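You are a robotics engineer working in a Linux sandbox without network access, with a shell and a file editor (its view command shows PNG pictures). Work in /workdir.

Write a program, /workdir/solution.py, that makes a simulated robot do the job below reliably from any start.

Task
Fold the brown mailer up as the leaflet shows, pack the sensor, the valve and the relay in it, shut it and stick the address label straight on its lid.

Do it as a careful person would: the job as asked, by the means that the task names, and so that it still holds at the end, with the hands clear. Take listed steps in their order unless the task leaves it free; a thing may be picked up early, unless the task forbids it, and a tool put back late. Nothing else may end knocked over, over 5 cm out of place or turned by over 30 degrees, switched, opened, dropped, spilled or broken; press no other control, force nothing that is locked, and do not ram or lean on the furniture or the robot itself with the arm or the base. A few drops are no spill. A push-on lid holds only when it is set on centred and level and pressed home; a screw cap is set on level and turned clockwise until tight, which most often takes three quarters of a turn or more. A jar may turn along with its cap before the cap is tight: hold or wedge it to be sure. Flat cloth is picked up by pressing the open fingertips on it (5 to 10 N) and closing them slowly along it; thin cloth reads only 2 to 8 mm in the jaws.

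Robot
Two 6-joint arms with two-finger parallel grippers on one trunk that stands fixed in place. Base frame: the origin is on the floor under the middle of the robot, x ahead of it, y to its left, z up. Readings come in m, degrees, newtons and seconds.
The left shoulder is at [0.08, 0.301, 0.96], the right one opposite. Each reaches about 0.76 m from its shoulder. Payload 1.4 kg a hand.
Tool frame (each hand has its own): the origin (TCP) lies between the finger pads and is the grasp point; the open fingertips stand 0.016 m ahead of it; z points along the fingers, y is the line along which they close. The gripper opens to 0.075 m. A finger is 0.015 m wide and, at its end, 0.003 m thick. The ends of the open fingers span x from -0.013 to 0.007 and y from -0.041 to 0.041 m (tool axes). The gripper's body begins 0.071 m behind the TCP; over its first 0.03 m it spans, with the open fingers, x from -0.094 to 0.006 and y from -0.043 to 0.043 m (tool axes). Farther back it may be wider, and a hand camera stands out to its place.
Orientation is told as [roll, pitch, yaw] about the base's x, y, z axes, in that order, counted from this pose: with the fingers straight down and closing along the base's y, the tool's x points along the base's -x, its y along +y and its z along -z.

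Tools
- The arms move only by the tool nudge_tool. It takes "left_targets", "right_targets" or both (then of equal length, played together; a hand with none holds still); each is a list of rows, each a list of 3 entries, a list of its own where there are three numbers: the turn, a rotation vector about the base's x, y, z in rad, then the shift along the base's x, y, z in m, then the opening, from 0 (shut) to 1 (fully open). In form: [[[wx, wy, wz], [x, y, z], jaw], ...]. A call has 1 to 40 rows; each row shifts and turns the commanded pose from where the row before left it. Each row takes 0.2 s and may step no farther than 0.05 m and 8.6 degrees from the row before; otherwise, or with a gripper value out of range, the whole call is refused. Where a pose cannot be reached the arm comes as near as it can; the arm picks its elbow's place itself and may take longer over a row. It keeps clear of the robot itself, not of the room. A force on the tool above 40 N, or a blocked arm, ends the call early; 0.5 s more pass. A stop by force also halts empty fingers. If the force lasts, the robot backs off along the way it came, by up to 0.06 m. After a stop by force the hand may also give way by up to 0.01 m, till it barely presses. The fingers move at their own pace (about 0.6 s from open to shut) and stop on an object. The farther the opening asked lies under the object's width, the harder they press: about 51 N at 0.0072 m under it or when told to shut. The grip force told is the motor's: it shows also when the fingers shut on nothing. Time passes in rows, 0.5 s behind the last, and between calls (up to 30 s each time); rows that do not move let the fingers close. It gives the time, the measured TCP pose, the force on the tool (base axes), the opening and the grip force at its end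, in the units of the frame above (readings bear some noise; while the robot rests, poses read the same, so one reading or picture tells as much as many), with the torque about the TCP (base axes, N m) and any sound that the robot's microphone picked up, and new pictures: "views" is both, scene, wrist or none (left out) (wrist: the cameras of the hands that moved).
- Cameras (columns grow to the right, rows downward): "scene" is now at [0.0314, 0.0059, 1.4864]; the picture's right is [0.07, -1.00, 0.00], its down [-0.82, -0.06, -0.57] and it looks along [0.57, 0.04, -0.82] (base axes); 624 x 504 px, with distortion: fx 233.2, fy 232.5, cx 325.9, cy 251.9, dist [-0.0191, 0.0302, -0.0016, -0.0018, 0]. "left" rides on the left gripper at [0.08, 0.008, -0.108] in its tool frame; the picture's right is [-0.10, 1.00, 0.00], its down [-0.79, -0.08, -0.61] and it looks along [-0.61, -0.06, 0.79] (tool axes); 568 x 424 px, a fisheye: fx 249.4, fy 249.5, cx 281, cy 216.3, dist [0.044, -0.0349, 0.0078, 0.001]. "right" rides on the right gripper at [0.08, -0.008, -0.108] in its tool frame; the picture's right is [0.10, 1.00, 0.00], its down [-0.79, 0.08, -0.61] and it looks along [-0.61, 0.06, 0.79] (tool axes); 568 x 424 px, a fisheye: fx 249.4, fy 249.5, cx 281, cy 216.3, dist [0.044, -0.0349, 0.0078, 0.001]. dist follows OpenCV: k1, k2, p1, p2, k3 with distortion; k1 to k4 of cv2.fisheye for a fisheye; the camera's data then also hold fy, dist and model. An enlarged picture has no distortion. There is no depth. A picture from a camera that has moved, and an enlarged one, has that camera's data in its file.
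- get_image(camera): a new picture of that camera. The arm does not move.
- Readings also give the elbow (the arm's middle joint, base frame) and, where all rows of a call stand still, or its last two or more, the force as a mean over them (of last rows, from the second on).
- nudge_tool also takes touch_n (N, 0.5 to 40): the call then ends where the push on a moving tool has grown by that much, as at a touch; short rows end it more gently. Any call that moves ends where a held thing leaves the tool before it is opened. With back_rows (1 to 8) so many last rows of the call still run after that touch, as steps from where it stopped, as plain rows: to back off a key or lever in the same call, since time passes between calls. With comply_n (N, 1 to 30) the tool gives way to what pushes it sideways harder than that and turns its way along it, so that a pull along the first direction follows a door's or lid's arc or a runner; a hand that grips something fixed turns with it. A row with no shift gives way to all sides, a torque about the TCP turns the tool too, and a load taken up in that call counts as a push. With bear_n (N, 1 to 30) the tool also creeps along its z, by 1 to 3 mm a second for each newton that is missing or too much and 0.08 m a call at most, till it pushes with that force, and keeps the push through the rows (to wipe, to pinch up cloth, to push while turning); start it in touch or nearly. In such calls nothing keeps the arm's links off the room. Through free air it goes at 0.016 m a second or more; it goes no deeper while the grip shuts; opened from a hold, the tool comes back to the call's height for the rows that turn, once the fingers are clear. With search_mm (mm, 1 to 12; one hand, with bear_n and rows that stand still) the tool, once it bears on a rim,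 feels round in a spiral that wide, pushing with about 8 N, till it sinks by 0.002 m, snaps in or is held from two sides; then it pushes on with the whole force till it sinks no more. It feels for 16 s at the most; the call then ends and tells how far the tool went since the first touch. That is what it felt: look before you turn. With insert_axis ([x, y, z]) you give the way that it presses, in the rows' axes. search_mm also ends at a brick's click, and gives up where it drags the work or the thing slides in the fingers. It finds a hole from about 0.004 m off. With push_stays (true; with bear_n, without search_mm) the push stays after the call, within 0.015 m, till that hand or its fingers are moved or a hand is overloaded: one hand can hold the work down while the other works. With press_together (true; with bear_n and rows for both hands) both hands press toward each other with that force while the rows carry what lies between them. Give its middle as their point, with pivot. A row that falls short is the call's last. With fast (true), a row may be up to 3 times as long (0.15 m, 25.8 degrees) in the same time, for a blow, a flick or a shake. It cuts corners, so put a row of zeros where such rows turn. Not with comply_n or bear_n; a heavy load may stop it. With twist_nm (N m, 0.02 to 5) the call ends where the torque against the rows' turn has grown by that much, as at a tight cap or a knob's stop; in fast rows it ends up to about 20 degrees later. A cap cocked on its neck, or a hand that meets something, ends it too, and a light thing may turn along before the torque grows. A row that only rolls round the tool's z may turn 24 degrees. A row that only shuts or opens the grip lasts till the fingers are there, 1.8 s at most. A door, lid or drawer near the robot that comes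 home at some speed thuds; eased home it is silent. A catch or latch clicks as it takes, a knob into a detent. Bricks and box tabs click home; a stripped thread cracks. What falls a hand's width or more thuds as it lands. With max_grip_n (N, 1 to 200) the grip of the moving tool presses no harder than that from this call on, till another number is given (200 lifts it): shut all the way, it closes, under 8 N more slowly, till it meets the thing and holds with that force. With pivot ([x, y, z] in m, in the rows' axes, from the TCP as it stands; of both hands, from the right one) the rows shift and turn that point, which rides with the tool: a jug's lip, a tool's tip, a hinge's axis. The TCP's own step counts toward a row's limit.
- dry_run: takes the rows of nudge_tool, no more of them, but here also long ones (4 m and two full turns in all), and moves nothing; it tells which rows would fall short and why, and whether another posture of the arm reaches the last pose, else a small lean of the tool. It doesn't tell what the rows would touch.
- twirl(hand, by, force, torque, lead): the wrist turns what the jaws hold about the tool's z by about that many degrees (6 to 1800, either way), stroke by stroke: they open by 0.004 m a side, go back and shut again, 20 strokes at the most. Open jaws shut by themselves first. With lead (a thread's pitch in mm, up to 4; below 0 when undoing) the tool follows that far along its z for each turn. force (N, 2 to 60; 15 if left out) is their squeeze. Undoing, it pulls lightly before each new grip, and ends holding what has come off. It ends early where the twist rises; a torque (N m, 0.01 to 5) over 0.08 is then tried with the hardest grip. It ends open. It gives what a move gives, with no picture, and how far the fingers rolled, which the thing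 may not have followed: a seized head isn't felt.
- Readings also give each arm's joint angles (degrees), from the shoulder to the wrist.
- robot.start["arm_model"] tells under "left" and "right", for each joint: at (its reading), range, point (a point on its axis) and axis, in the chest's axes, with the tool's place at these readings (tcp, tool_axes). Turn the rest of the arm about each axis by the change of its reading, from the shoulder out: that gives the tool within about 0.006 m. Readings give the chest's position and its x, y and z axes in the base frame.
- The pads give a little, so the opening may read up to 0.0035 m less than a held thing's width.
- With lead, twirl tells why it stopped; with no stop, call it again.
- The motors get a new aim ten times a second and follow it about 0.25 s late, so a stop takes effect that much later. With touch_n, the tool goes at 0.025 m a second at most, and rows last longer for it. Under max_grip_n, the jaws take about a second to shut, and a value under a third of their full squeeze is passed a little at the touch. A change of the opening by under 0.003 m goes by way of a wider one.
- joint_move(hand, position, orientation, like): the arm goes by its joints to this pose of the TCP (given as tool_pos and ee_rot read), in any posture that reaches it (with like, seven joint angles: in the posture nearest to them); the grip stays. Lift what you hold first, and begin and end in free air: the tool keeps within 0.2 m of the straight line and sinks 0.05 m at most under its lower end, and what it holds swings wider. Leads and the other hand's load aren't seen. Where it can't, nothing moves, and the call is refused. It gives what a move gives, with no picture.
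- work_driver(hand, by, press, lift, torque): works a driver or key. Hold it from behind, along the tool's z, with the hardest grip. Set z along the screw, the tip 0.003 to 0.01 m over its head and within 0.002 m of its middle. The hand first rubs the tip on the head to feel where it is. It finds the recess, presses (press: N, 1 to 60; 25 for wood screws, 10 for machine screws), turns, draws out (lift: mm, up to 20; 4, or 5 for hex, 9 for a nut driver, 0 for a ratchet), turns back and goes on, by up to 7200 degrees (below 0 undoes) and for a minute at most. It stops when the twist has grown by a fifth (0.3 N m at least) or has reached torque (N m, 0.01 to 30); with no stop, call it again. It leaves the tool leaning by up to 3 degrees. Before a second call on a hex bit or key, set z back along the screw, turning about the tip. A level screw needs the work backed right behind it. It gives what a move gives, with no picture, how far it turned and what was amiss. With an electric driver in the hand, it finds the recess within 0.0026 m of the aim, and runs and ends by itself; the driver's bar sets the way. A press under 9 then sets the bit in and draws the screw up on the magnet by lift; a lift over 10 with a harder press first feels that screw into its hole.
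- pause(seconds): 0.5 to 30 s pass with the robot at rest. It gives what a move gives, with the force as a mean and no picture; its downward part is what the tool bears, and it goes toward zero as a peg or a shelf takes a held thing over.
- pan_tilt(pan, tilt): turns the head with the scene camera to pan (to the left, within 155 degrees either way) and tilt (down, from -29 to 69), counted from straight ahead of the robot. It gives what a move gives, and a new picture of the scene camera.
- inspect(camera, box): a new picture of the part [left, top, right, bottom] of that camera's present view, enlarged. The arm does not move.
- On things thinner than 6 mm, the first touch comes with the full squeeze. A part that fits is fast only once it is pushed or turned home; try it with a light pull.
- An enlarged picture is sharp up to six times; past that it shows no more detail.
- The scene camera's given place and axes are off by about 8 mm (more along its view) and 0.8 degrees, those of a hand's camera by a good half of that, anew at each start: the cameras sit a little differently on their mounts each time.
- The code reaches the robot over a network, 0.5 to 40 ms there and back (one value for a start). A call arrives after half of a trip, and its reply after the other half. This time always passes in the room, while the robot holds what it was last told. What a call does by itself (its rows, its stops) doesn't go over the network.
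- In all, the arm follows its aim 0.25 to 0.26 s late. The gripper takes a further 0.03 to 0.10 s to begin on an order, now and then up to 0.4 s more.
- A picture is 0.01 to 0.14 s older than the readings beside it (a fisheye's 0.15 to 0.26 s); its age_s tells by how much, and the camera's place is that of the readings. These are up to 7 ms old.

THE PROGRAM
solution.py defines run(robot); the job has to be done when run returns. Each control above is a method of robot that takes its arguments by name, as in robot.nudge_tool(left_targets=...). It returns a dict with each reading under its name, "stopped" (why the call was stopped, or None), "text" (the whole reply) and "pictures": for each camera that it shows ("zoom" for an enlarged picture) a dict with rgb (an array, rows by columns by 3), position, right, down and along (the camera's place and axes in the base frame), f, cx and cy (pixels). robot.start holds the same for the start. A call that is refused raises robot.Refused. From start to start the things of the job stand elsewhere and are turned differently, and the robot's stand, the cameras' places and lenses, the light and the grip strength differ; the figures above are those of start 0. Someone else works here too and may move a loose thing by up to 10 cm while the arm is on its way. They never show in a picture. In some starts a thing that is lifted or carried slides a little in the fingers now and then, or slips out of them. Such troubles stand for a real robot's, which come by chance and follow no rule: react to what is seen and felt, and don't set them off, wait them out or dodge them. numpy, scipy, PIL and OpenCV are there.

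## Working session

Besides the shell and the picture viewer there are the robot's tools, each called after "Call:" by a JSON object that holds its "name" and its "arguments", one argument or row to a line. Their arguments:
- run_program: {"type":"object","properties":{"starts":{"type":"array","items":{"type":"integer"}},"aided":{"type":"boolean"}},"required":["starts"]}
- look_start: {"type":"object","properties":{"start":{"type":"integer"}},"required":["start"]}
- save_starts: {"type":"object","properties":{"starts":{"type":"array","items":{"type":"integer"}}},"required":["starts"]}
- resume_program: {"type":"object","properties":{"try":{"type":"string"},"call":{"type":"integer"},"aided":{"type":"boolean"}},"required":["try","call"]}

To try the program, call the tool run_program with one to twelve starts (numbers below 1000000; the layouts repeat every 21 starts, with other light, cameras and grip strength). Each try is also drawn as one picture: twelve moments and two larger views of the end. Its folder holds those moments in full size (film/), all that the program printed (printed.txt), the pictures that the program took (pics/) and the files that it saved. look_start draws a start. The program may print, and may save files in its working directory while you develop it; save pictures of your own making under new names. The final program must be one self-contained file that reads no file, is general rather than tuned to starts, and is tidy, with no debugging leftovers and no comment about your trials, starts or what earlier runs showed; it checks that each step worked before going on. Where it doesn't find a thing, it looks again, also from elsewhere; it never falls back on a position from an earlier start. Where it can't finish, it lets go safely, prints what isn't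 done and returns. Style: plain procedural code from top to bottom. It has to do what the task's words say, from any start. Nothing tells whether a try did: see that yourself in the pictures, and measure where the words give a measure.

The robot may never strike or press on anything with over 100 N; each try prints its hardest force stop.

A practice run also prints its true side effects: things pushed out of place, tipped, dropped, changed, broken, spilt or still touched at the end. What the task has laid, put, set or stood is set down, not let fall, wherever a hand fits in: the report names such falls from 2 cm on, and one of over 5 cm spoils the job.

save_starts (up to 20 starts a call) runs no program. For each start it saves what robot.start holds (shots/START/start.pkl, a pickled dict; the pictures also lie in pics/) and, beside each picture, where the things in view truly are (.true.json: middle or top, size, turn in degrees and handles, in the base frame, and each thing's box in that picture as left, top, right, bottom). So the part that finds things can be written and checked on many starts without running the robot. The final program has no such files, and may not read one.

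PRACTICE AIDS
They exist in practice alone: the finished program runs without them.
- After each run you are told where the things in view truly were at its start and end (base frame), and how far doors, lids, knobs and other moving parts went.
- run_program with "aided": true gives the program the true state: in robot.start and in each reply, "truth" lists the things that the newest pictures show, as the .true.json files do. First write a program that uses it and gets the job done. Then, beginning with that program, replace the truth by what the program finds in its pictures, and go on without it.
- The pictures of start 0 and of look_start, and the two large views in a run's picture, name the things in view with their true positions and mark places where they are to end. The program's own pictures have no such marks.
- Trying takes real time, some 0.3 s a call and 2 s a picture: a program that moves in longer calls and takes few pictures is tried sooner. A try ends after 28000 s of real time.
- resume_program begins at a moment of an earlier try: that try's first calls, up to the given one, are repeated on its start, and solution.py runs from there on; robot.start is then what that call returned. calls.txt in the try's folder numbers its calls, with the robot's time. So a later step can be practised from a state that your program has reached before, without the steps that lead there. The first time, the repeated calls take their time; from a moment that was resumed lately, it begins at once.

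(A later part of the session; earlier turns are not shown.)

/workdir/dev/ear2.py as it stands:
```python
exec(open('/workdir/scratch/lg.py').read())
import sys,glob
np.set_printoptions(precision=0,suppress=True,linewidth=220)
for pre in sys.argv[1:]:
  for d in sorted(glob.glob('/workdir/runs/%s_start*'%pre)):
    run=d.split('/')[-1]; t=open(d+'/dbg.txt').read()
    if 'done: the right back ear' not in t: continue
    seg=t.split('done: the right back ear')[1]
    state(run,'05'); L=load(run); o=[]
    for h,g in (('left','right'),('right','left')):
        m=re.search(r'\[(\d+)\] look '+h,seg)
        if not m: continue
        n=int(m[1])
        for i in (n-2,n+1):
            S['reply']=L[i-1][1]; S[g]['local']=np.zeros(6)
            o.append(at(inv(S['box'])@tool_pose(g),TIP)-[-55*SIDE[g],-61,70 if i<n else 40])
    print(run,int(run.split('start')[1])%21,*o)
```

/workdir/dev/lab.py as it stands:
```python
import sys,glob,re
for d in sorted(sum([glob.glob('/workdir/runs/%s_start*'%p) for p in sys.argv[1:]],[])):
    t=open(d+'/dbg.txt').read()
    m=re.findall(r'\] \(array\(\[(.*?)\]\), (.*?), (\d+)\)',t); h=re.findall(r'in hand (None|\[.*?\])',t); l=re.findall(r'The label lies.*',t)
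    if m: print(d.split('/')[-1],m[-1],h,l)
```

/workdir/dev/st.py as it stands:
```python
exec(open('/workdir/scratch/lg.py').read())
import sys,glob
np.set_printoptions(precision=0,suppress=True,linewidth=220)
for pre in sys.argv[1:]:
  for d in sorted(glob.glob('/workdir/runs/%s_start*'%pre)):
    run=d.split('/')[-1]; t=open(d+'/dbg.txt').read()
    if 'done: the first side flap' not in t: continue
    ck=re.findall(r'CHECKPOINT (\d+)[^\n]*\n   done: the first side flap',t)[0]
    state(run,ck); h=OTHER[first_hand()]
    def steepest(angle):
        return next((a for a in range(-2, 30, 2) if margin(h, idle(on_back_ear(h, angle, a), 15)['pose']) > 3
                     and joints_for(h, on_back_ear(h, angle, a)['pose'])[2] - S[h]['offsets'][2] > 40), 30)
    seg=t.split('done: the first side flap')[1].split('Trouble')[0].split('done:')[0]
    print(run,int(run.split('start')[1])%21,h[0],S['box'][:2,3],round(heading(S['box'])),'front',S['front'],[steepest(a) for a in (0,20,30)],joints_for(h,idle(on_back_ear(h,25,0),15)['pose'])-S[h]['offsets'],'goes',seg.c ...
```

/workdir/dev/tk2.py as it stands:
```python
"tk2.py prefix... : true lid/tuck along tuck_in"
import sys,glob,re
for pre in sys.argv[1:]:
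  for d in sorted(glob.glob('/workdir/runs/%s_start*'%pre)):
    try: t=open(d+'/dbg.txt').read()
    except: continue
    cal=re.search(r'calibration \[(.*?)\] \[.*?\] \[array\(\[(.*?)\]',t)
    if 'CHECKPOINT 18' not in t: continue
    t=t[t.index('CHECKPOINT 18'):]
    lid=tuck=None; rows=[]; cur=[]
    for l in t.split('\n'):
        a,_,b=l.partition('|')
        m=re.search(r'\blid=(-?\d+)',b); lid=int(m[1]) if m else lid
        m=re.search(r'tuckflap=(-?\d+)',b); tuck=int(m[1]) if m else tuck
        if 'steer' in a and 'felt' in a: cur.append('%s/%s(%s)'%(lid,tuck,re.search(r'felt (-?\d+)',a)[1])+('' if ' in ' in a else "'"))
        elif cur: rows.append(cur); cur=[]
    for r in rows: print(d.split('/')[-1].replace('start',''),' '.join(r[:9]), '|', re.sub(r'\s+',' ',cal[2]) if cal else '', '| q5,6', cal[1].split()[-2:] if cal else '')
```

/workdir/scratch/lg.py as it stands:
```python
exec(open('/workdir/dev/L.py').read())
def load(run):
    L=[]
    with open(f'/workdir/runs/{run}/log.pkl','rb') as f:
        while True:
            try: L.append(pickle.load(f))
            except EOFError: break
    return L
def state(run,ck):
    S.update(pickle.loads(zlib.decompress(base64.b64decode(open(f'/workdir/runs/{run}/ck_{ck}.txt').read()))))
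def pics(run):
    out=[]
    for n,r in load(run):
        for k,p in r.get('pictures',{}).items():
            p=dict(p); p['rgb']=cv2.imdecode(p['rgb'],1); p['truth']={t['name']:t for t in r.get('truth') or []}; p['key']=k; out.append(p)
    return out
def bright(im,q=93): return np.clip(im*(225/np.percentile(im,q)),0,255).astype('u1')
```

Call:
{"name": "run_program", "arguments": {
  "starts": [94,100,39,7,4,21,44,8],
  "aided": true
}}

```text
start 94: the program ran to its end; ended at 1028 s after 529 calls; force stops 0; side effects: none; picture: runs/075_start94/film.png
truly, at the start (base frame, m): brown mailer middle [0.495, 0.05, 0.741], turned 144.0 degrees; sensor middle [0.477, 0.463, 0.748], turned -39.0 degrees; brown mailer inside top [0.493, 0.046, 0.743], turned 144.0 degrees; valve middle [0.413, 0.331, 0.749], turned 20.0 degrees; relay middle [0.593, 0.321, 0.75], turned 124.0 degrees; address label middle [0.558, -0.38, 0.815], turned -82.0 degrees; brown mailer right lid wing middle [0.302, -0.036, 0.741], turned to -0.0 degrees (shut 90.0, open 0.0); brown mailer lid middle [0.389, -0.098, 0.741], turned to -0.0 degrees (shut 90.0, open 0.0); brown mailer tuck flap middle [0.338, -0.167, 0.741], turned to -0.0 degrees (shut 90.0, open 0.0); brown mailer right back ear middle [0.348, 0.045, 0.741], turned to -0.0 degrees (shut 90.0, open 0.0); brown mailer back wall middle [0.441, -0.025, 0.741], turned to -0.0 degrees (shut 90.0, open 0.0); brown mailer right outer wall middle [0.393, 0.123, 0.741], turned to -0.0 degrees (shut 90.0, open 0.0); brown mailer right wall top middle [0.364, 0.144, 0.741], turned to -0.0 degrees (shut 90.0, open 0.0); brown mailer left lid wing middle [0.474, -0.16, 0.741], turned to 0.0 degrees (shut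 90.0, open 0.0); brown mailer right inner wall middle [0.335, 0.165, 0.741], turned to -0.0 degrees (shut 90.0, open 0.0); brown mailer left back ear middle [0.536, -0.092, 0.741], turned to 0.0 degrees (shut 90.0, open 0.0)
truly, at the end (base frame, m): brown mailer middle [0.42, 0.01, 0.741], turned -88.0 degrees; address label middle [0.424, -0.014, 0.806], turned -88.0 degrees; brown mailer left wall top middle [0.418, 0.1, 0.807], turned to 87.5 degrees (shut 90.0, open 0.0); brown mailer left front ear middle [0.383, 0.099, 0.774], turned to 89.5 degrees (shut 90.0, open 0.0); label feeder middle [0.595, -0.375, 0.777], turned -82.0 degrees; brown mailer left outer wall middle [0.417, 0.104, 0.774], turned to 89.5 degrees (shut 90.0, open 0.0); brown mailer left inner wall middle [0.418, 0.096, 0.775], turned to 91.8 degrees (shut 90.0, open 0.0); brown mailer right wall top middle [0.423, -0.08, 0.807], turned to 85.2 degrees (shut 90.0, open 0.0); brown mailer right front ear middle [0.388, -0.081, 0.774], turned to 89.5 degrees (shut 90.0, open 0.0); brown mailer left lid wing middle [0.423, 0.092, 0.78], turned to 90.2 degrees (shut 90.0, open 0.0); brown mailer left back ear middle [0.452, 0.101, 0.774], turned to 89.5 degrees (shut 90.0, open 0.0); brown mailer right outer wall middle [0.423, -0.084, 0.774], turned to 89.6 degrees (shut 90.0, open 0.0); brown mailer right inner wall middle [0.423, -0.076, 0.775], turned to 94.2 degrees (shut 90.0, open 0.0); brown mailer right lid wing middle [0.428, -0.071, 0.78], turned to 91.9 degrees (shut 90.0, open 0.0); brown mailer right back ear middle [0.457, -0.079, 0.774], turned to 89.5 degrees (shut 90.0, open 0.0); brown mailer front wall middle [0.359, 0.008, 0.774], turned to 86.0 degrees (shut 90.0, open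 0.0)
truly, parts that move: brown mailer right lid wing turns from 90 (shut) to 0 (open) degrees: -0 at the start, -0 to 172 on the way, 91.9 at the end; brown mailer lid turns from 90 (shut) to 0 (open) degrees: -0 at the start, -22.6 to 95.3 on the way, 95.3 at the end; brown mailer tuck flap turns from 90 (shut) to 0 (open) degrees: -0 at the start, -0 to 115.9 on the way, 83.8 at the end; brown mailer right back ear turns from 90 (shut) to 0 (open) degrees: -0 at the start, -0.1 to 172 on the way, 89.5 at the end; brown mailer back wall turns from 90 (shut) to 0 (open) degrees: -0 at the start, -0.2 to 91.2 on the way, 87 at the end; brown mailer right outer wall turns from 90 (shut) to 0 (open) degrees: -0 at the start, -0 to 90.4 on the way, 89.6 at the end; brown mailer right wall top turns from 90 (shut) to 0 (open) degrees: -0 at the start, -0.1 to 98.6 on the way, 85.2 at the end; brown mailer left lid wing turns from 90 (shut) to 0 (open) degrees: 0 at the start, 0 to 172 on the way, 90.2 at the end
529 The label lies 6 mm and 0.1 degrees off its place.

start 100: the program ran to its end; ended at 966 s after 514 calls; force stops 0; side effects: none; picture: runs/075_start100/film.png
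truly, at the start (base frame, m): brown mailer middle [0.309, 0.081, 0.741], turned -77.0 degrees; sensor middle [0.476, 0.338, 0.748], turned -85.0 degrees; brown mailer inside top [0.313, 0.082, 0.743], turned -77.0 degrees; valve middle [0.293, 0.368, 0.749], turned 66.0 degrees; relay middle [0.398, 0.353, 0.75], turned -64.0 degrees; address label middle [0.533, -0.23, 0.815], turned -115.0 degrees; brown mailer right front ear middle [0.249, -0.053, 0.741], turned to -0.0 degrees (shut 90.0, open 0.0); brown mailer front wall middle [0.221, 0.06, 0.741], turned to 0.0 degrees (shut 90.0, open 0.0); brown mailer right outer wall middle [0.339, -0.042, 0.741], turned to -0.0 degrees (shut 90.0, open 0.0); brown mailer right wall top middle [0.347, -0.076, 0.741], turned to 0.0 degrees (shut 90.0, open 0.0); brown mailer left inner wall middle [0.263, 0.273, 0.741], turned to 0.0 degrees (shut 90.0, open 0.0); brown mailer right inner wall middle [0.355, -0.111, 0.741], turned to 0.0 degrees (shut 90.0, open 0.0); brown mailer left wall top middle [0.272, 0.238, 0.741], turned to 0.0 degrees (shut 90.0, open 0.0); brown mailer left back ear middle [0.37, 0.215, 0.741], turned to 0.0 degrees (shut 90.0, open 0.0); brown mailer right back ear middle [0.424, -0.011, 0.741], turned to 0.0 degrees (shut 90.0, open 0.0); brown mailer left outer wall middle [0.28, 0.204, 0.741], turned to -0.0 degrees (shut 90.0, open 0.0)
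truly, at the end (base frame, m): brown mailer middle [0.412, 0.014, 0.741], turned -89.0 degrees; address label middle [0.413, 0.001, 0.806], turned -87.0 degrees; brown mailer left wall top middle [0.41, 0.105, 0.807], turned to 87.5 degrees (shut 90.0, open 0.0); brown mailer left front ear middle [0.374, 0.104, 0.775], turned to 89.5 degrees (shut 90.0, open 0.0); brown mailer left outer wall middle [0.41, 0.108, 0.774], turned to 89.5 degrees (shut 90.0, open 0.0); brown mailer left inner wall middle [0.41, 0.101, 0.775], turned to 91.8 degrees (shut 90.0, open 0.0); brown mailer left lid wing middle [0.416, 0.095, 0.78], turned to 92.7 degrees (shut 90.0, open 0.0); label feeder middle [0.567, -0.246, 0.777], turned -115.0 degrees; brown mailer left back ear middle [0.444, 0.105, 0.774], turned to 89.5 degrees (shut 90.0, open 0.0); brown mailer right wall top middle [0.414, -0.076, 0.807], turned to 87.8 degrees (shut 90.0, open 0.0); brown mailer right front ear middle [0.378, -0.077, 0.775], turned to 89.5 degrees (shut 90.0, open 0.0); brown mailer right outer wall middle [0.414, -0.079, 0.774], turned to 89.5 degrees (shut 90.0, open 0.0); brown mailer right inner wall middle [0.414, -0.072, 0.775], turned to 91.6 degrees (shut 90.0, open 0.0); brown mailer right lid wing middle [0.419, -0.067, 0.78], turned to 90.8 degrees (shut 90.0, open 0.0); brown mailer right back ear middle [0.449, -0.075, 0.774], turned to 89.5 degrees (shut 90.0, open 0.0); brown mailer front wall middle [0.35, 0.013, 0.774], turned to 84.3 degrees (shut 90.0, open 0.0)
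truly, parts that move: brown mailer right front ear turns from 90 (shut) to 0 (open) degrees: -0 at the start, -78.9 to 172 on the way, 89.5 at the end; brown mailer front wall turns from 90 (shut) to 0 (open) degrees: 0 at the start, 0 to 162 on the way, 84.3 at the end; brown mailer right outer wall turns from 90 (shut) to 0 (open) degrees: -0 at the start, -0 to 90.4 on the way, 89.5 at the end; brown mailer right wall top turns from 90 (shut) to 0 (open) degrees: 0 at the start, 0 to 98.4 on the way, 87.8 at the end; brown mailer left inner wall turns from 90 (shut) to 0 (open) degrees: 0 at the start, 0 to 113.6 on the way, 91.8 at the end; brown mailer right inner wall turns from 90 (shut) to 0 (open) degrees: 0 at the start, 0 to 112.6 on the way, 91.6 at the end; brown mailer left wall top turns from 90 (shut) to 0 (open) degrees: 0 at the start, 0 to 91.1 on the way, 87.5 at the end; brown mailer left back ear turns from 90 (shut) to 0 (open) degrees: 0 at the start, 0 to 172 on the way, 89.5 at the end
514 The label lies 5 mm and 1.1 degrees off its place.

start 39: the program ran to its end; ended at 924 s after 489 calls; force stops 0; side effects: none; picture: runs/075_start39/film.png
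truly, at the start (base frame, m): brown mailer middle [0.328, 0.038, 0.741], turned -60.0 degrees; sensor middle [0.407, 0.38, 0.748], turned 40.0 degrees; brown mailer inside top [0.332, 0.04, 0.743], turned -60.0 degrees; valve middle [0.319, 0.337, 0.749], turned -57.0 degrees; relay middle [0.505, 0.307, 0.75], turned -98.0 degrees; address label middle [0.465, -0.396, 0.815], turned -53.0 degrees; brown mailer front wall middle [0.249, -0.008, 0.741], turned to 0.0 degrees (shut 90.0, open 0.0); brown mailer right front ear middle [0.308, -0.108, 0.741], turned to -0.0 degrees (shut 90.0, open 0.0); brown mailer left front ear middle [0.192, 0.094, 0.741], turned to -0.0 degrees (shut 90.0, open 0.0); brown mailer right outer wall middle [0.391, -0.072, 0.741], turned to -0.0 degrees (shut 90.0, open 0.0); brown mailer left outer wall middle [0.266, 0.147, 0.741], turned to -0.0 degrees (shut 90.0, open 0.0); brown mailer back wall middle [0.408, 0.083, 0.741], turned to -0.0 degrees (shut 90.0, open 0.0); brown mailer right wall top middle [0.409, -0.103, 0.741], turned to 0.0 degrees (shut 90.0, open 0.0); brown mailer left inner wall middle [0.23, 0.209, 0.741], turned to 0.0 degrees (shut 90.0, open 0.0); brown mailer left wall top middle [0.248, 0.178, 0.741], turned to -0.0 degrees (shut 90.0, open 0.0); brown mailer left back ear middle [0.349, 0.183, 0.741], turned to 0.0 degrees (shut 90.0, open 0.0)
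truly, at the end (base frame, m): brown mailer middle [0.408, -0.026, 0.741], turned -85.0 degrees; address label middle [0.408, -0.043, 0.806], turned -84.0 degrees; label feeder middle [0.495, -0.373, 0.777], turned -53.0 degrees; brown mailer right front ear middle [0.381, -0.119, 0.775], turned to 89.5 degrees (shut 90.0, open 0.0); brown mailer right wall top middle [0.417, -0.116, 0.807], turned to 86.9 degrees (shut 90.0, open 0.0); brown mailer left wall top middle [0.4, 0.064, 0.807], turned to 85.8 degrees (shut 90.0, open 0.0); brown mailer right outer wall middle [0.417, -0.119, 0.774], turned to 89.6 degrees (shut 90.0, open 0.0); brown mailer left front ear middle [0.365, 0.06, 0.775], turned to 89.6 degrees (shut 90.0, open 0.0); brown mailer right inner wall middle [0.416, -0.112, 0.775], turned to 92.4 degrees (shut 90.0, open 0.0); brown mailer right lid wing middle [0.417, -0.107, 0.78], turned to 92.3 degrees (shut 90.0, open 0.0); brown mailer left outer wall middle [0.4, 0.067, 0.774], turned to 89.6 degrees (shut 90.0, open 0.0); brown mailer left inner wall middle [0.401, 0.06, 0.775], turned to 93.5 degrees (shut 90.0, open 0.0); brown mailer left lid wing middle [0.403, 0.056, 0.78], turned to 89.7 degrees (shut 90.0, open 0.0); brown mailer front wall middle [0.347, -0.032, 0.774], turned to 84.4 degrees (shut 90.0, open 0.0); brown mailer tuck flap middle [0.353, -0.031, 0.773], turned to 87.3 degrees (shut 90.0, open 0.0); brown mailer lid middle [0.41, -0.026, 0.804], turned to 92.1 degrees (shut 90.0, open 0.0)
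truly, parts that move: brown mailer front wall turns from 90 (shut) to 0 (open) degrees: 0 at the start, 0 to 161.4 on the way, 84.4 at the end; brown mailer right front ear turns from 90 (shut) to 0 (open) degrees: -0 at the start, -77.6 to 172 on the way, 89.5 at the end; brown mailer left front ear turns from 90 (shut) to 0 (open) degrees: -0 at the start, -77.6 to 172 on the way, 89.6 at the end; brown mailer right outer wall turns from 90 (shut) to 0 (open) degrees: -0 at the start, -0 to 90.5 on the way, 89.6 at the end; brown mailer left outer wall turns from 90 (shut) to 0 (open) degrees: -0 at the start, -0 to 90.4 on the way, 89.6 at the end; brown mailer back wall turns from 90 (shut) to 0 (open) degrees: -0 at the start, -0.1 to 91.2 on the way, 90.2 at the end; brown mailer right wall top turns from 90 (shut) to 0 (open) degrees: 0 at the start, 0 to 98.1 on the way, 86.9 at the end; brown mailer left inner wall turns from 90 (shut) to 0 (open) degrees: 0 at the start, 0 to 112 on the way, 93.5 at the end
489 The label lies 3 mm and 1.1 degrees off its place.

start 7: the program ran to its end; ended at 897 s after 481 calls; force stops 0; side effects: none; picture: runs/075_start7/film.png
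truly, at the start (base frame, m): brown mailer middle [0.338, -0.001, 0.741], turned -98.0 degrees; sensor middle [0.521, 0.182, 0.748], turned -88.0 degrees; brown mailer inside top [0.342, -0.001, 0.743], turned -98.0 degrees; valve middle [0.513, 0.368, 0.749], turned 58.0 degrees; relay middle [0.464, 0.457, 0.75], turned -83.0 degrees; address label middle [0.506, -0.354, 0.815], turned -60.0 degrees; brown mailer front wall middle [0.248, 0.012, 0.741], turned to 0.0 degrees (shut 90.0, open 0.0); brown mailer right front ear middle [0.233, -0.103, 0.741], turned to -0.0 degrees (shut 90.0, open 0.0); brown mailer right outer wall middle [0.321, -0.126, 0.741], turned to -0.0 degrees (shut 90.0, open 0.0); brown mailer left inner wall middle [0.366, 0.194, 0.741], turned to 0.0 degrees (shut 90.0, open 0.0); brown mailer right wall top middle [0.315, -0.161, 0.741], turned to 0.0 degrees (shut 90.0, open 0.0); brown mailer left wall top middle [0.361, 0.159, 0.741], turned to 0.0 degrees (shut 90.0, open 0.0); brown mailer left front ear middle [0.265, 0.127, 0.741], turned to -0.0 degrees (shut 90.0, open 0.0); brown mailer back wall middle [0.429, -0.014, 0.741], turned to -0.0 degrees (shut 90.0, open 0.0); brown mailer right inner wall middle [0.31, -0.196, 0.741], turned to 0.0 degrees (shut 90.0, open 0.0); brown mailer left outer wall middle [0.356, 0.124, 0.741], turned to -0.0 degrees (shut 90.0, open 0.0)
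truly, at the end (base frame, m): brown mailer middle [0.414, 0.018, 0.741], turned -88.0 degrees; address label middle [0.422, 0.001, 0.806], turned -87.0 degrees; label feeder middle [0.539, -0.335, 0.777], turned -59.0 degrees; brown mailer left wall top middle [0.412, 0.108, 0.807], turned to 88.3 degrees (shut 90.0, open 0.0); brown mailer left front ear middle [0.377, 0.107, 0.774], turned to 89.5 degrees (shut 90.0, open 0.0); brown mailer left outer wall middle [0.411, 0.111, 0.774], turned to 89.5 degrees (shut 90.0, open 0.0); brown mailer left inner wall middle [0.412, 0.104, 0.775], turned to 91.0 degrees (shut 90.0, open 0.0); brown mailer right wall top middle [0.417, -0.073, 0.807], turned to 88.1 degrees (shut 90.0, open 0.0); brown mailer right front ear middle [0.382, -0.073, 0.774], turned to 89.5 degrees (shut 90.0, open 0.0); brown mailer left lid wing middle [0.42, 0.1, 0.78], turned to 89.9 degrees (shut 90.0, open 0.0); brown mailer left back ear middle [0.447, 0.109, 0.775], turned to 89.5 degrees (shut 90.0, open 0.0); brown mailer right outer wall middle [0.417, -0.076, 0.774], turned to 89.5 degrees (shut 90.0, open 0.0); brown mailer right inner wall middle [0.417, -0.069, 0.775], turned to 91.3 degrees (shut 90.0, open 0.0); brown mailer right lid wing middle [0.425, -0.064, 0.78], turned to 90.6 degrees (shut 90.0, open 0.0); brown mailer right back ear middle [0.453, -0.071, 0.775], turned to 89.5 degrees (shut 90.0, open 0.0); brown mailer front wall middle [0.353, 0.016, 0.774], turned to 85.8 degrees (shut 90.0, open 0.0)
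truly, parts that move: brown mailer front wall turns from 90 (shut) to 0 (open) degrees: 0 at the start, 0 to 161.6 on the way, 85.8 at the end; brown mailer right front ear turns from 90 (shut) to 0 (open) degrees: -0 at the start, -78.5 to 172 on the way, 89.5 at the end; brown mailer right outer wall turns from 90 (shut) to 0 (open) degrees: -0 at the start, -0 to 90.4 on the way, 89.5 at the end; brown mailer left inner wall turns from 90 (shut) to 0 (open) degrees: 0 at the start, -0.1 to 109.7 on the way, 91 at the end; brown mailer right wall top turns from 90 (shut) to 0 (open) degrees: 0 at the start, 0 to 98 on the way, 88.1 at the end; brown mailer left wall top turns from 90 (shut) to 0 (open) degrees: 0 at the start, 0 to 90.2 on the way, 88.3 at the end; brown mailer left front ear turns from 90 (shut) to 0 (open) degrees: -0 at the start, -78.5 to 172 on the way, 89.5 at the end; brown mailer back wall turns from 90 (shut) to 0 (open) degrees: -0 at the start, -0.7 to 91.2 on the way, 84.3 at the end
481 The label lies 6 mm and 0.7 degrees off its place.

start 4: the program ran to its end; ended at 989 s after 545 calls; force stops 1, the hardest at 40 N; side effects: none; picture: runs/075_start4/film.png
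truly, at the start (base frame, m): brown mailer middle [0.434, -0.101, 0.741], turned -83.0 degrees; sensor middle [0.366, 0.317, 0.748], turned -36.0 degrees; brown mailer inside top [0.437, -0.1, 0.743], turned -83.0 degrees; valve middle [0.311, 0.195, 0.749], turned -79.0 degrees; relay middle [0.608, 0.121, 0.75], turned 1.0 degrees; address label middle [0.576, -0.438, 0.815], turned -63.0 degrees; brown mailer front wall middle [0.343, -0.112, 0.741], turned to 0.0 degrees (shut 90.0, open 0.0); brown mailer right front ear middle [0.359, -0.227, 0.741], turned to -0.0 degrees (shut 90.0, open 0.0); brown mailer left front ear middle [0.329, 0.003, 0.741], turned to -0.0 degrees (shut 90.0, open 0.0); brown mailer right outer wall middle [0.449, -0.226, 0.741], turned to -0.0 degrees (shut 90.0, open 0.0); brown mailer right wall top middle [0.454, -0.261, 0.741], turned to 0.0 degrees (shut 90.0, open 0.0); brown mailer right inner wall middle [0.458, -0.296, 0.741], turned to 0.0 degrees (shut 90.0, open 0.0); brown mailer left outer wall middle [0.418, 0.024, 0.741], turned to -0.0 degrees (shut 90.0, open 0.0); brown mailer back wall middle [0.524, -0.089, 0.741], turned to -0.0 degrees (shut 90.0, open 0.0); brown mailer left wall top middle [0.413, 0.06, 0.741], turned to 0.0 degrees (shut 90.0, open 0.0); brown mailer right back ear middle [0.538, -0.205, 0.741], turned to 0.0 degrees (shut 90.0, open 0.0)
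truly, at the end (base frame, m): brown mailer middle [0.397, -0.026, 0.741], turned -81.0 degrees; address label middle [0.411, -0.037, 0.806], turned -81.0 degrees; brown mailer right front ear middle [0.376, -0.121, 0.775], turned to 89.5 degrees (shut 90.0, open 0.0); brown mailer right wall top middle [0.411, -0.115, 0.806], turned to 94.6 degrees (shut 90.0, open 0.0); brown mailer left wall top middle [0.384, 0.063, 0.806], turned to 93.3 degrees (shut 90.0, open 0.0); brown mailer right outer wall middle [0.411, -0.119, 0.774], turned to 89.6 degrees (shut 90.0, open 0.0); brown mailer right inner wall middle [0.41, -0.112, 0.774], turned to 84.8 degrees (shut 90.0, open 0.0); brown mailer right lid wing middle [0.411, -0.106, 0.78], turned to 91.9 degrees (shut 90.0, open 0.0); brown mailer left front ear middle [0.349, 0.058, 0.775], turned to 89.7 degrees (shut 90.0, open 0.0); brown mailer left outer wall middle [0.383, 0.066, 0.774], turned to 89.6 degrees (shut 90.0, open 0.0); brown mailer left inner wall middle [0.385, 0.059, 0.774], turned to 86.1 degrees (shut 90.0, open 0.0); brown mailer left lid wing middle [0.387, 0.055, 0.78], turned to 89.2 degrees (shut 90.0, open 0.0); label feeder middle [0.61, -0.42, 0.777], turned -63.0 degrees; brown mailer front wall middle [0.336, -0.035, 0.774], turned to 85.3 degrees (shut 90.0, open 0.0); brown mailer tuck flap middle [0.342, -0.034, 0.773], turned to 87.2 degrees (shut 90.0, open 0.0); brown mailer lid middle [0.399, -0.026, 0.804], turned to 92.2 degrees (shut 90.0, open 0.0)
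truly, parts that move: brown mailer front wall turns from 90 (shut) to 0 (open) degrees: 0 at the start, 0 to 161.1 on the way, 85.3 at the end; brown mailer right front ear turns from 90 (shut) to 0 (open) degrees: -0 at the start, -77.1 to 172 on the way, 89.5 at the end; brown mailer left front ear turns from 90 (shut) to 0 (open) degrees: -0 at the start, -77.1 to 172 on the way, 89.7 at the end; brown mailer right outer wall turns from 90 (shut) to 0 (open) degrees: -0 at the start, -0 to 90.4 on the way, 89.6 at the end; brown mailer right wall top turns from 90 (shut) to 0 (open) degrees: 0 at the start, 0 to 94.8 on the way, 94.6 at the end; brown mailer right inner wall turns from 90 (shut) to 0 (open) degrees: 0 at the start, -0.1 to 117.7 on the way, 84.8 at the end; brown mailer left outer wall turns from 90 (shut) to 0 (open) degrees: -0 at the start, -0 to 90.4 on the way, 89.6 at the end; brown mailer back wall turns from 90 (shut) to 0 (open) degrees: -0 at the start, -0.3 to 91.2 on the way, 90.1 at the end
545 The label lies 9 mm and 0.1 degrees off its place.

start 21: the program ran to its end; ended at 881 s after 453 calls; force stops 0; side effects: none; picture: runs/075_start21/film.png
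truly, at the start (base frame, m): brown mailer middle [0.409, 0.076, 0.741], turned -54.0 degrees; sensor middle [0.376, 0.499, 0.748], turned 24.0 degrees; brown mailer inside top [0.413, 0.078, 0.743], turned -54.0 degrees; valve middle [0.571, 0.357, 0.749], turned 37.0 degrees; relay middle [0.295, 0.419, 0.75], turned 100.0 degrees; address label middle [0.511, -0.193, 0.815], turned -111.0 degrees; brown mailer front wall middle [0.336, 0.022, 0.741], turned to 0.0 degrees (shut 90.0, open 0.0); brown mailer left front ear middle [0.268, 0.116, 0.741], turned to -0.0 degrees (shut 90.0, open 0.0); brown mailer right front ear middle [0.405, -0.071, 0.741], turned to -0.0 degrees (shut 90.0, open 0.0); brown mailer left inner wall middle [0.293, 0.235, 0.741], turned to 0.0 degrees (shut 90.0, open 0.0); brown mailer left wall top middle [0.314, 0.207, 0.741], turned to 0.0 degrees (shut 90.0, open 0.0); brown mailer left outer wall middle [0.335, 0.178, 0.741], turned to -0.0 degrees (shut 90.0, open 0.0); brown mailer right outer wall middle [0.484, -0.026, 0.741], turned to -0.0 degrees (shut 90.0, open 0.0); brown mailer left back ear middle [0.413, 0.223, 0.741], turned to 0.0 degrees (shut 90.0, open 0.0); brown mailer right wall top middle [0.505, -0.054, 0.741], turned to 0.0 degrees (shut 90.0, open 0.0); brown mailer back wall middle [0.483, 0.13, 0.741], turned to -0.0 degrees (shut 90.0, open 0.0)
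truly, at the end (base frame, m): brown mailer middle [0.412, 0.005, 0.741], turned -87.0 degrees; address label middle [0.418, -0.001, 0.806], turned -85.0 degrees; brown mailer left wall top middle [0.408, 0.095, 0.807], turned to 87.3 degrees (shut 90.0, open 0.0); brown mailer left front ear middle [0.372, 0.093, 0.775], turned to 89.5 degrees (shut 90.0, open 0.0); brown mailer left outer wall middle [0.407, 0.098, 0.774], turned to 89.5 degrees (shut 90.0, open 0.0); brown mailer left inner wall middle [0.408, 0.091, 0.775], turned to 92.1 degrees (shut 90.0, open 0.0); brown mailer left lid wing middle [0.414, 0.087, 0.78], turned to 89.2 degrees (shut 90.0, open 0.0); brown mailer left back ear middle [0.442, 0.097, 0.774], turned to 89.5 degrees (shut 90.0, open 0.0); brown mailer right wall top middle [0.417, -0.085, 0.807], turned to 88.2 degrees (shut 90.0, open 0.0); brown mailer right front ear middle [0.382, -0.087, 0.775], turned to 89.5 degrees (shut 90.0, open 0.0); label feeder middle [0.547, -0.206, 0.777], turned -111.0 degrees; brown mailer right outer wall middle [0.418, -0.089, 0.774], turned to 89.5 degrees (shut 90.0, open 0.0); brown mailer right inner wall middle [0.417, -0.081, 0.775], turned to 91.1 degrees (shut 90.0, open 0.0); brown mailer right lid wing middle [0.423, -0.076, 0.78], turned to 90.7 degrees (shut 90.0, open 0.0); brown mailer right back ear middle [0.452, -0.083, 0.774], turned to 89.5 degrees (shut 90.0, open 0.0); brown mailer front wall middle [0.35, 0.001, 0.774], turned to 84.5 degrees (shut 90.0, open 0.0)
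truly, parts that move: brown mailer front wall turns from 90 (shut) to 0 (open) degrees: 0 at the start, 0 to 161.6 on the way, 84.5 at the end; brown mailer left front ear turns from 90 (shut) to 0 (open) degrees: -0 at the start, -78.9 to 172 on the way, 89.5 at the end; brown mailer right front ear turns from 90 (shut) to 0 (open) degrees: -0 at the start, -78.9 to 172 on the way, 89.5 at the end; brown mailer left inner wall turns from 90 (shut) to 0 (open) degrees: 0 at the start, 0 to 104.4 on the way, 92.1 at the end; brown mailer left wall top turns from 90 (shut) to 0 (open) degrees: 0 at the start, 0 to 90.9 on the way, 87.3 at the end; brown mailer left outer wall turns from 90 (shut) to 0 (open) degrees: -0 at the start, -0 to 90.4 on the way, 89.5 at the end; brown mailer right outer wall turns from 90 (shut) to 0 (open) degrees: -0 at the start, -0 to 90.4 on the way, 89.5 at the end; brown mailer left back ear turns from 90 (shut) to 0 (open) degrees: 0 at the start, 0 to 172 on the way, 89.5 at the end
453 The label lies 11 mm and 2.0 degrees off its place.

start 44: the program ran to its end; ended at 1006 s after 529 calls; force stops 0; side effects: none; picture: runs/075_start44/film.png
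truly, at the start (base frame, m): brown mailer middle [0.354, 0.08, 0.741], turned -106.0 degrees; sensor middle [0.54, 0.234, 0.748], turned 23.0 degrees; brown mailer inside top [0.358, 0.079, 0.743], turned -106.0 degrees; valve middle [0.318, 0.438, 0.749], turned -50.0 degrees; relay middle [0.483, 0.371, 0.75], turned -16.0 degrees; address label middle [0.435, -0.265, 0.815], turned -116.0 degrees; brown mailer left front ear middle [0.3, 0.217, 0.741], turned to -0.0 degrees (shut 90.0, open 0.0); brown mailer left wall top middle [0.399, 0.236, 0.741], turned to 0.0 degrees (shut 90.0, open 0.0); brown mailer left inner wall middle [0.409, 0.27, 0.741], turned to 0.0 degrees (shut 90.0, open 0.0); brown mailer left outer wall middle [0.389, 0.201, 0.741], turned to -0.0 degrees (shut 90.0, open 0.0); label feeder middle [0.469, -0.281, 0.777], turned -116.0 degrees; brown mailer front wall middle [0.267, 0.105, 0.741], turned to 0.0 degrees (shut 90.0, open 0.0); brown mailer left back ear middle [0.473, 0.167, 0.741], turned to 0.0 degrees (shut 90.0, open 0.0); brown mailer back wall middle [0.442, 0.055, 0.741], turned to -0.0 degrees (shut 90.0, open 0.0); brown mailer left lid wing middle [0.558, 0.132, 0.741], turned to 0.0 degrees (shut 90.0, open 0.0); brown mailer right inner wall middle [0.3, -0.109, 0.741], turned to 0.0 degrees (shut 90.0, open 0.0)
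truly, at the end (base frame, m): brown mailer middle [0.406, 0.014, 0.741], turned -85.0 degrees; address label middle [0.407, -0.002, 0.806], turned -84.0 degrees; label feeder middle [0.469, -0.281, 0.777], turned -116.0 degrees; brown mailer left wall top middle [0.398, 0.104, 0.807], turned to 85.7 degrees (shut 90.0, open 0.0); brown mailer left front ear middle [0.363, 0.101, 0.775], turned to 89.5 degrees (shut 90.0, open 0.0); brown mailer left outer wall middle [0.398, 0.107, 0.774], turned to 89.5 degrees (shut 90.0, open 0.0); brown mailer left inner wall middle [0.399, 0.1, 0.775], turned to 93.7 degrees (shut 90.0, open 0.0); brown mailer left lid wing middle [0.405, 0.096, 0.78], turned to 90.7 degrees (shut 90.0, open 0.0); brown mailer right front ear middle [0.378, -0.079, 0.775], turned to 89.5 degrees (shut 90.0, open 0.0); brown mailer right wall top middle [0.414, -0.076, 0.807], turned to 87.9 degrees (shut 90.0, open 0.0); brown mailer left back ear middle [0.433, 0.107, 0.774], turned to 89.5 degrees (shut 90.0, open 0.0); brown mailer right outer wall middle [0.414, -0.079, 0.774], turned to 89.5 degrees (shut 90.0, open 0.0); brown mailer right inner wall middle [0.414, -0.072, 0.775], turned to 91.4 degrees (shut 90.0, open 0.0); brown mailer right lid wing middle [0.419, -0.066, 0.78], turned to 92.9 degrees (shut 90.0, open 0.0); brown mailer right back ear middle [0.449, -0.073, 0.774], turned to 89.5 degrees (shut 90.0, open 0.0); brown mailer front wall middle [0.344, 0.009, 0.774], turned to 84.2 degrees (shut 90.0, open 0.0)
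truly, parts that move: brown mailer left front ear turns from 90 (shut) to 0 (open) degrees: -0 at the start, -78.4 to 172 on the way, 89.5 at the end; brown mailer left wall top turns from 90 (shut) to 0 (open) degrees: 0 at the start, 0 to 90.4 on the way, 85.7 at the end; brown mailer left inner wall turns from 90 (shut) to 0 (open) degrees: 0 at the start, 0 to 109.2 on the way, 93.7 at the end; brown mailer left outer wall turns from 90 (shut) to 0 (open) degrees: -0 at the start, -0 to 90.4 on the way, 89.5 at the end; brown mailer front wall turns from 90 (shut) to 0 (open) degrees: 0 at the start, 0 to 161.6 on the way, 84.2 at the end; brown mailer left back ear turns from 90 (shut) to 0 (open) degrees: 0 at the start, 0 to 172 on the way, 89.5 at the end; brown mailer back wall turns from 90 (shut) to 0 (open) degrees: -0 at the start, -0.9 to 91.1 on the way, 86.6 at the end; brown mailer left lid wing turns from 90 (shut) to 0 (open) degrees: 0 at the start, 0 to 172 on the way, 90.7 at the end
529 The label lies 6 mm and 0.7 degrees off its place.

start 8: the program ran to its end; ended at 929 s after 503 calls; force stops 0; side effects: none; picture: runs/075_start8/film.png
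truly, at the start (base frame, m): brown mailer middle [0.453, -0.067, 0.741], turned -68.0 degrees; sensor middle [0.482, 0.248, 0.748], turned 136.0 degrees; brown mailer inside top [0.457, -0.065, 0.743], turned -68.0 degrees; valve middle [0.578, 0.277, 0.749], turned -152.0 degrees; relay middle [0.592, 0.194, 0.75], turned 34.0 degrees; address label middle [0.413, -0.461, 0.815], turned -59.0 degrees; brown mailer front wall middle [0.369, -0.101, 0.741], turned to 0.0 degrees (shut 90.0, open 0.0); brown mailer left front ear middle [0.326, 0.007, 0.741], turned to -0.0 degrees (shut 90.0, open 0.0); brown mailer right front ear middle [0.414, -0.208, 0.741], turned to -0.0 degrees (shut 90.0, open 0.0); brown mailer left outer wall middle [0.406, 0.05, 0.741], turned to -0.0 degrees (shut 90.0, open 0.0); brown mailer right outer wall middle [0.501, -0.183, 0.741], turned to -0.0 degrees (shut 90.0, open 0.0); brown mailer left wall top middle [0.392, 0.083, 0.741], turned to 0.0 degrees (shut 90.0, open 0.0); brown mailer right wall top middle [0.514, -0.217, 0.741], turned to 0.0 degrees (shut 90.0, open 0.0); brown mailer left inner wall middle [0.379, 0.116, 0.741], turned to 0.0 degrees (shut 90.0, open 0.0); brown mailer back wall middle [0.538, -0.032, 0.741], turned to -0.0 degrees (shut 90.0, open 0.0); brown mailer right inner wall middle [0.528, -0.249, 0.741], turned to 0.0 degrees (shut 90.0, open 0.0)
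truly, at the end (base frame, m): brown mailer middle [0.41, -0.017, 0.741], turned -90.0 degrees; address label middle [0.407, -0.039, 0.806], turned -89.0 degrees; label feeder middle [0.445, -0.442, 0.777], turned -59.0 degrees; brown mailer right wall top middle [0.41, -0.107, 0.807], turned to 88.0 degrees (shut 90.0, open 0.0); brown mailer right front ear middle [0.376, -0.107, 0.773], turned to 89.5 degrees (shut 90.0, open 0.0); brown mailer right outer wall middle [0.409, -0.11, 0.774], turned to 89.6 degrees (shut 90.0, open 0.0); brown mailer right inner wall middle [0.41, -0.103, 0.775], turned to 91.3 degrees (shut 90.0, open 0.0); brown mailer right lid wing middle [0.411, -0.098, 0.78], turned to 92.0 degrees (shut 90.0, open 0.0); brown mailer left wall top middle [0.411, 0.073, 0.807], turned to 87.4 degrees (shut 90.0, open 0.0); brown mailer left front ear middle [0.378, 0.073, 0.773], turned to 89.7 degrees (shut 90.0, open 0.0); brown mailer left outer wall middle [0.411, 0.077, 0.774], turned to 89.6 degrees (shut 90.0, open 0.0); brown mailer left inner wall middle [0.411, 0.069, 0.775], turned to 92.0 degrees (shut 90.0, open 0.0); brown mailer left lid wing middle [0.413, 0.065, 0.78], turned to 90.8 degrees (shut 90.0, open 0.0); brown mailer front wall middle [0.351, -0.016, 0.774], turned to 88.9 degrees (shut 90.0, open 0.0); brown mailer tuck flap middle [0.354, -0.016, 0.773], turned to 87.5 degrees (shut 90.0, open 0.0); brown mailer lid middle [0.411, -0.017, 0.804], turned to 92.0 degrees (shut 90.0, open 0.0)
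truly, parts that move: brown mailer front wall turns from 90 (shut) to 0 (open) degrees: 0 at the start, 0 to 160.8 on the way, 88.9 at the end; brown mailer left front ear turns from 90 (shut) to 0 (open) degrees: -0 at the start, -75.5 to 172 on the way, 89.7 at the end; brown mailer right front ear turns from 90 (shut) to 0 (open) degrees: -0 at the start, -75.5 to 172 on the way, 89.5 at the end; brown mailer left outer wall turns from 90 (shut) to 0 (open) degrees: -0 at the start, -0 to 90.4 on the way, 89.6 at the end; brown mailer right outer wall turns from 90 (shut) to 0 (open) degrees: -0 at the start, -0 to 90.4 on the way, 89.6 at the end; brown mailer left wall top turns from 90 (shut) to 0 (open) degrees: 0 at the start, 0 to 98 on the way, 87.4 at the end; brown mailer right wall top turns from 90 (shut) to 0 (open) degrees: 0 at the start, 0 to 90.7 on the way, 88 at the end; brown mailer left inner wall turns from 90 (shut) to 0 (open) degrees: 0 at the start, 0 to 114.2 on the way, 92 at the end
503 The label lies 5 mm and 1.4 degrees off its place.
```

```bash
cd /workdir; for d in runs/075_*; do echo == $d; grep -n "Trouble\|FAILED\|stopped" $d/dbg.txt | head -8; done; python3 dev/st.py 075; python3 dev/ear2.py 075; python3 dev/lab.py 075; python3 dev/tk2.py 075
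```

```text
== runs/075_start100
128:  ! 263 ['stopped in row 3 (left hand): the held thing left the tool; the commanded pose is now the measured one']
== runs/075_start21
97:  ! 220 ['stopped in row 3 (left hand): the held thing left the tool; the commanded pose is now the measured one']
== runs/075_start39
== runs/075_start4
55:  ! 129 ['stopped in row 1 (right hand): the force on the tool passed its limit at 40 N (the readings are from after the stop); the commanded pose is now the measured one']
118:  ! 282 ['stopped in row 3 (left hand): the held thing left the tool; the commanded pose is now the measured one']
== runs/075_start44
== runs/075_start7
== runs/075_start8
102:  ! 239 ['stopped in row 3 (left hand): the held thing left the tool; the commanded pose is now the measured one']
119:  ! 268 ['stopped in row 3 (right hand): the held thing left the tool; the commanded pose is now the measured one']
== runs/075_start94
106:  ! 269 ['stopped in row 3 (right hand): the held thing left the tool; the commanded pose is now the measured one']
123:  ! 298 ['stopped in row 3 (left hand): the held thing left the tool; the commanded pose is now the measured one']
075_start100 16 l [375.  61.] -90 front 202 [-2, -2, -2] [19. 51. 69. 59. 91. 21.] goes 3
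075_start21 0 l [383.  78.] -93 front 250 [-2, -2, -2] [17. 53. 66. 59. 88. 15.] goes 3
075_start39 18 l [384.  32.] -92 front 205 [-2, -2, -2] [24. 57. 58. 62. 90. 19.] goes 3
075_start4 4 r [386.  -0.] -91 front 256 [0, -2, -2] [23. 62. 49. 73. 90. 30.] goes 3
075_start44 2 l [376. 128.] -90 front 262 [-2, -2, -2] [10. 49. 74. 60. 89. 11.] goes 3
075_start7 7 l [378.  62.] -90 front 208 [-2, -2, -2] [17. 53. 65. 64. 88. 16.] goes 3
075_start8 8 r [385.  -2.] -89 front 301 [0, -2, -2] [25. 62. 50. 69. 89. 27.] goes 3
075_start94 10 l [417.  81.] -91 front 352 [2, 0, -2] [15. 63. 47. 70. 89. 14.] goes 3
075_start100 16 [ 1.  1. 11.] [ 0. -2. -2.] [ 1. -1. 17.] [ 0. -4. -2.]
075_start21 0 [ 1.  2. 12.] [ 3.  0. -2.] [ 0. -0. 14.] [ 2. -2. -2.]
075_start39 18 [-1. -0. 15.] [2. 1. 2.] [ 0.  0. 14.] [ 4. -1. -1.]
075_start4 4 [-1.  3. 15.] [ 4.  2. -0.] [ 4.  5. 22.] [4. 1. 3.]
075_start44 2 [-1. -1. 13.] [ 1. -1. -0.] [-1. -1. 15.] [-1. -4. -2.]
075_start7 7 [ 1.  1. 13.] [-0. -2. -3.] [-0. -1. 10.] [-1. -1. -4.]
075_start8 8 [-2.  2. 14.] [-4.  1. -1.] [ 0.  5. 15.] [-2.  0. -3.]
075_start94 10 [ 1. -1. 11.] [ 1. -3. -4.] [ 1.  8. 16.] [-1. -1. -1.]
075_start100 ('13. ,  0.8, 66. ', '2.0', '2') ['[-12.3   5.9  -6.8]'] ['The label lies 5 mm and 1.1 degrees off its place.']
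075_start21 (' 6.3,  5.7, 66. ', '2.0', '2') ['[-14.8   9.4 -10.3]'] ['The label lies 11 mm and 2.0 degrees off its place.']
075_start39 ('16.9, -1.5, 66. ', '1.0', '2') ['[ 1.2  6.6 -3.3]'] ['The label lies 3 mm and 1.1 degrees off its place.']
075_start4 ('13.1, 12.1, 66. ', '0.0', '2') ['[-0.7  6.2 -7.3]'] ['The label lies 9 mm and 0.1 degrees off its place.']
075_start44 ('16. , -0.4, 66. ', '1.0', '2') ['[-3.8  5.9 -6. ]'] ['The label lies 6 mm and 0.7 degrees off its place.']
075_start7 ('17.3,  7.4, 66. ', '1.0', '2') ['[ 6.7  5.6 -4. ]'] ['The label lies 6 mm and 0.7 degrees off its place.']
075_start8 ('22., -3., 66.', '1.0', '2') ['[-1.   6.8 -6.6]'] ['The label lies 5 mm and 1.4 degrees off its place.']
075_start94 ('24.1,  3.2, 66. ', '0.0', '2') ['[ 5.  10.6 -8.9]'] ['The label lies 6 mm and 0.1 degrees off its place.']
```

View /workdir/runs/075_start4/film.png

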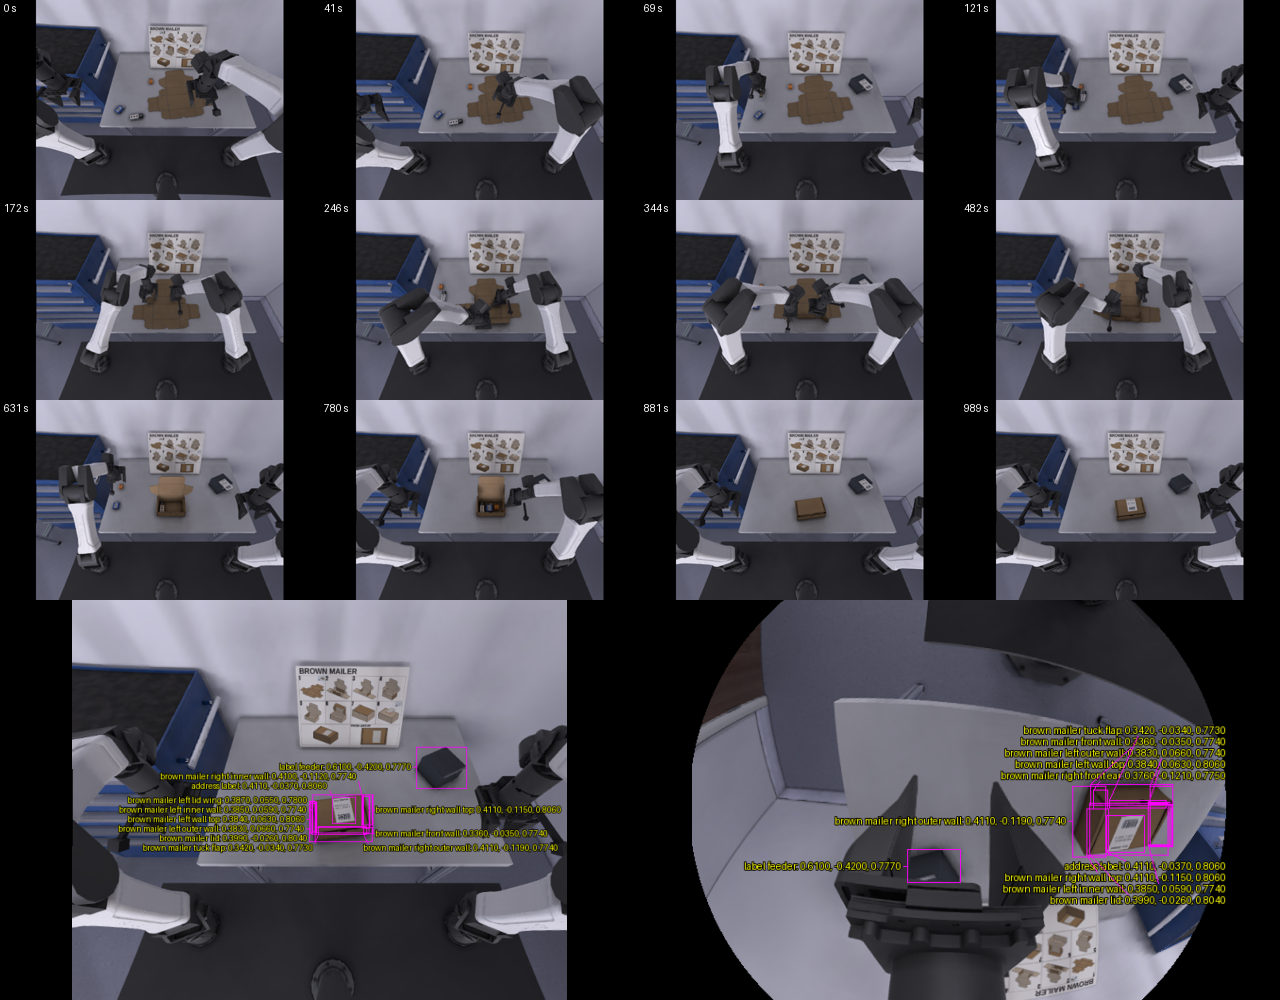

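```bash
cd /workdir; python3 dev/final.py; wc solution.py; cp solution.py scratch/final_076.py; rm -rf scratch/src_076; cp -r src scratch/src_076; sed -n 50,60p runs/075_start4/dbg.txt | cut -c1-220; grep -n "debug\|peek\|rep(" solution.py | head
```

```text
2351 lines; long: []
  2350  15240 107569 solution.py
[114] look  [ 1.5  2.8 -0.3] {'back_earL': 19} 0.99 | Lbackear=19 box[ 2. -1.  1.] y-1 t0
[117] look left [-2.5 -1.2  0.4] [ 0.3 -0.6  2.2 -0.5 -0.   0.4] 0.85 | Lbackear=19 box[ 1. -4.  1.] y-1 t0
[126] look  [ 2.1  1.7 -0.4] {'back_earL': 95} 0.97 | Lbackear=94 box[ 3. -3.  1.] y-1 t0
CHECKPOINT 03 call 126 t 202.4
   done: the left back ear
  ! 129 ['stopped in row 1 (right hand): the force on the tool passed its limit at 40 N (the readings are from after the stop); the commanded pose is now the measured one']
[130] pinch 2.0 [-2.5 -1.8  0.1] | Lbackear=91 box[ 1. -5.  2.] y-1 t0
[131] tilted [2.4 5.9 5.8] | Lbackear=89 front=34 Louter=3 back=4 Router=4 box[  1. -16.  35.] y-1 t34
[135] look  [7.8 5.4 0. ] {'front': 8} 0.91 | Lbackear=90 box[9. 0. 2.] y-1 t0
[138] look left [ 1.5 -0.   0.4] [-0.2  9.4 -6.  -0.4  0.6  0.2] 0.93 | front=9 Lbackear=90 box[ 1. -5.  2.] y-1 t0
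[144] 178 [ -5.8 -14.5   3.5] | front=150 Lfrontear=-36 Rfrontear=-36 Lbackear=90 box[-0. -4.  1.] y-1 t0
```

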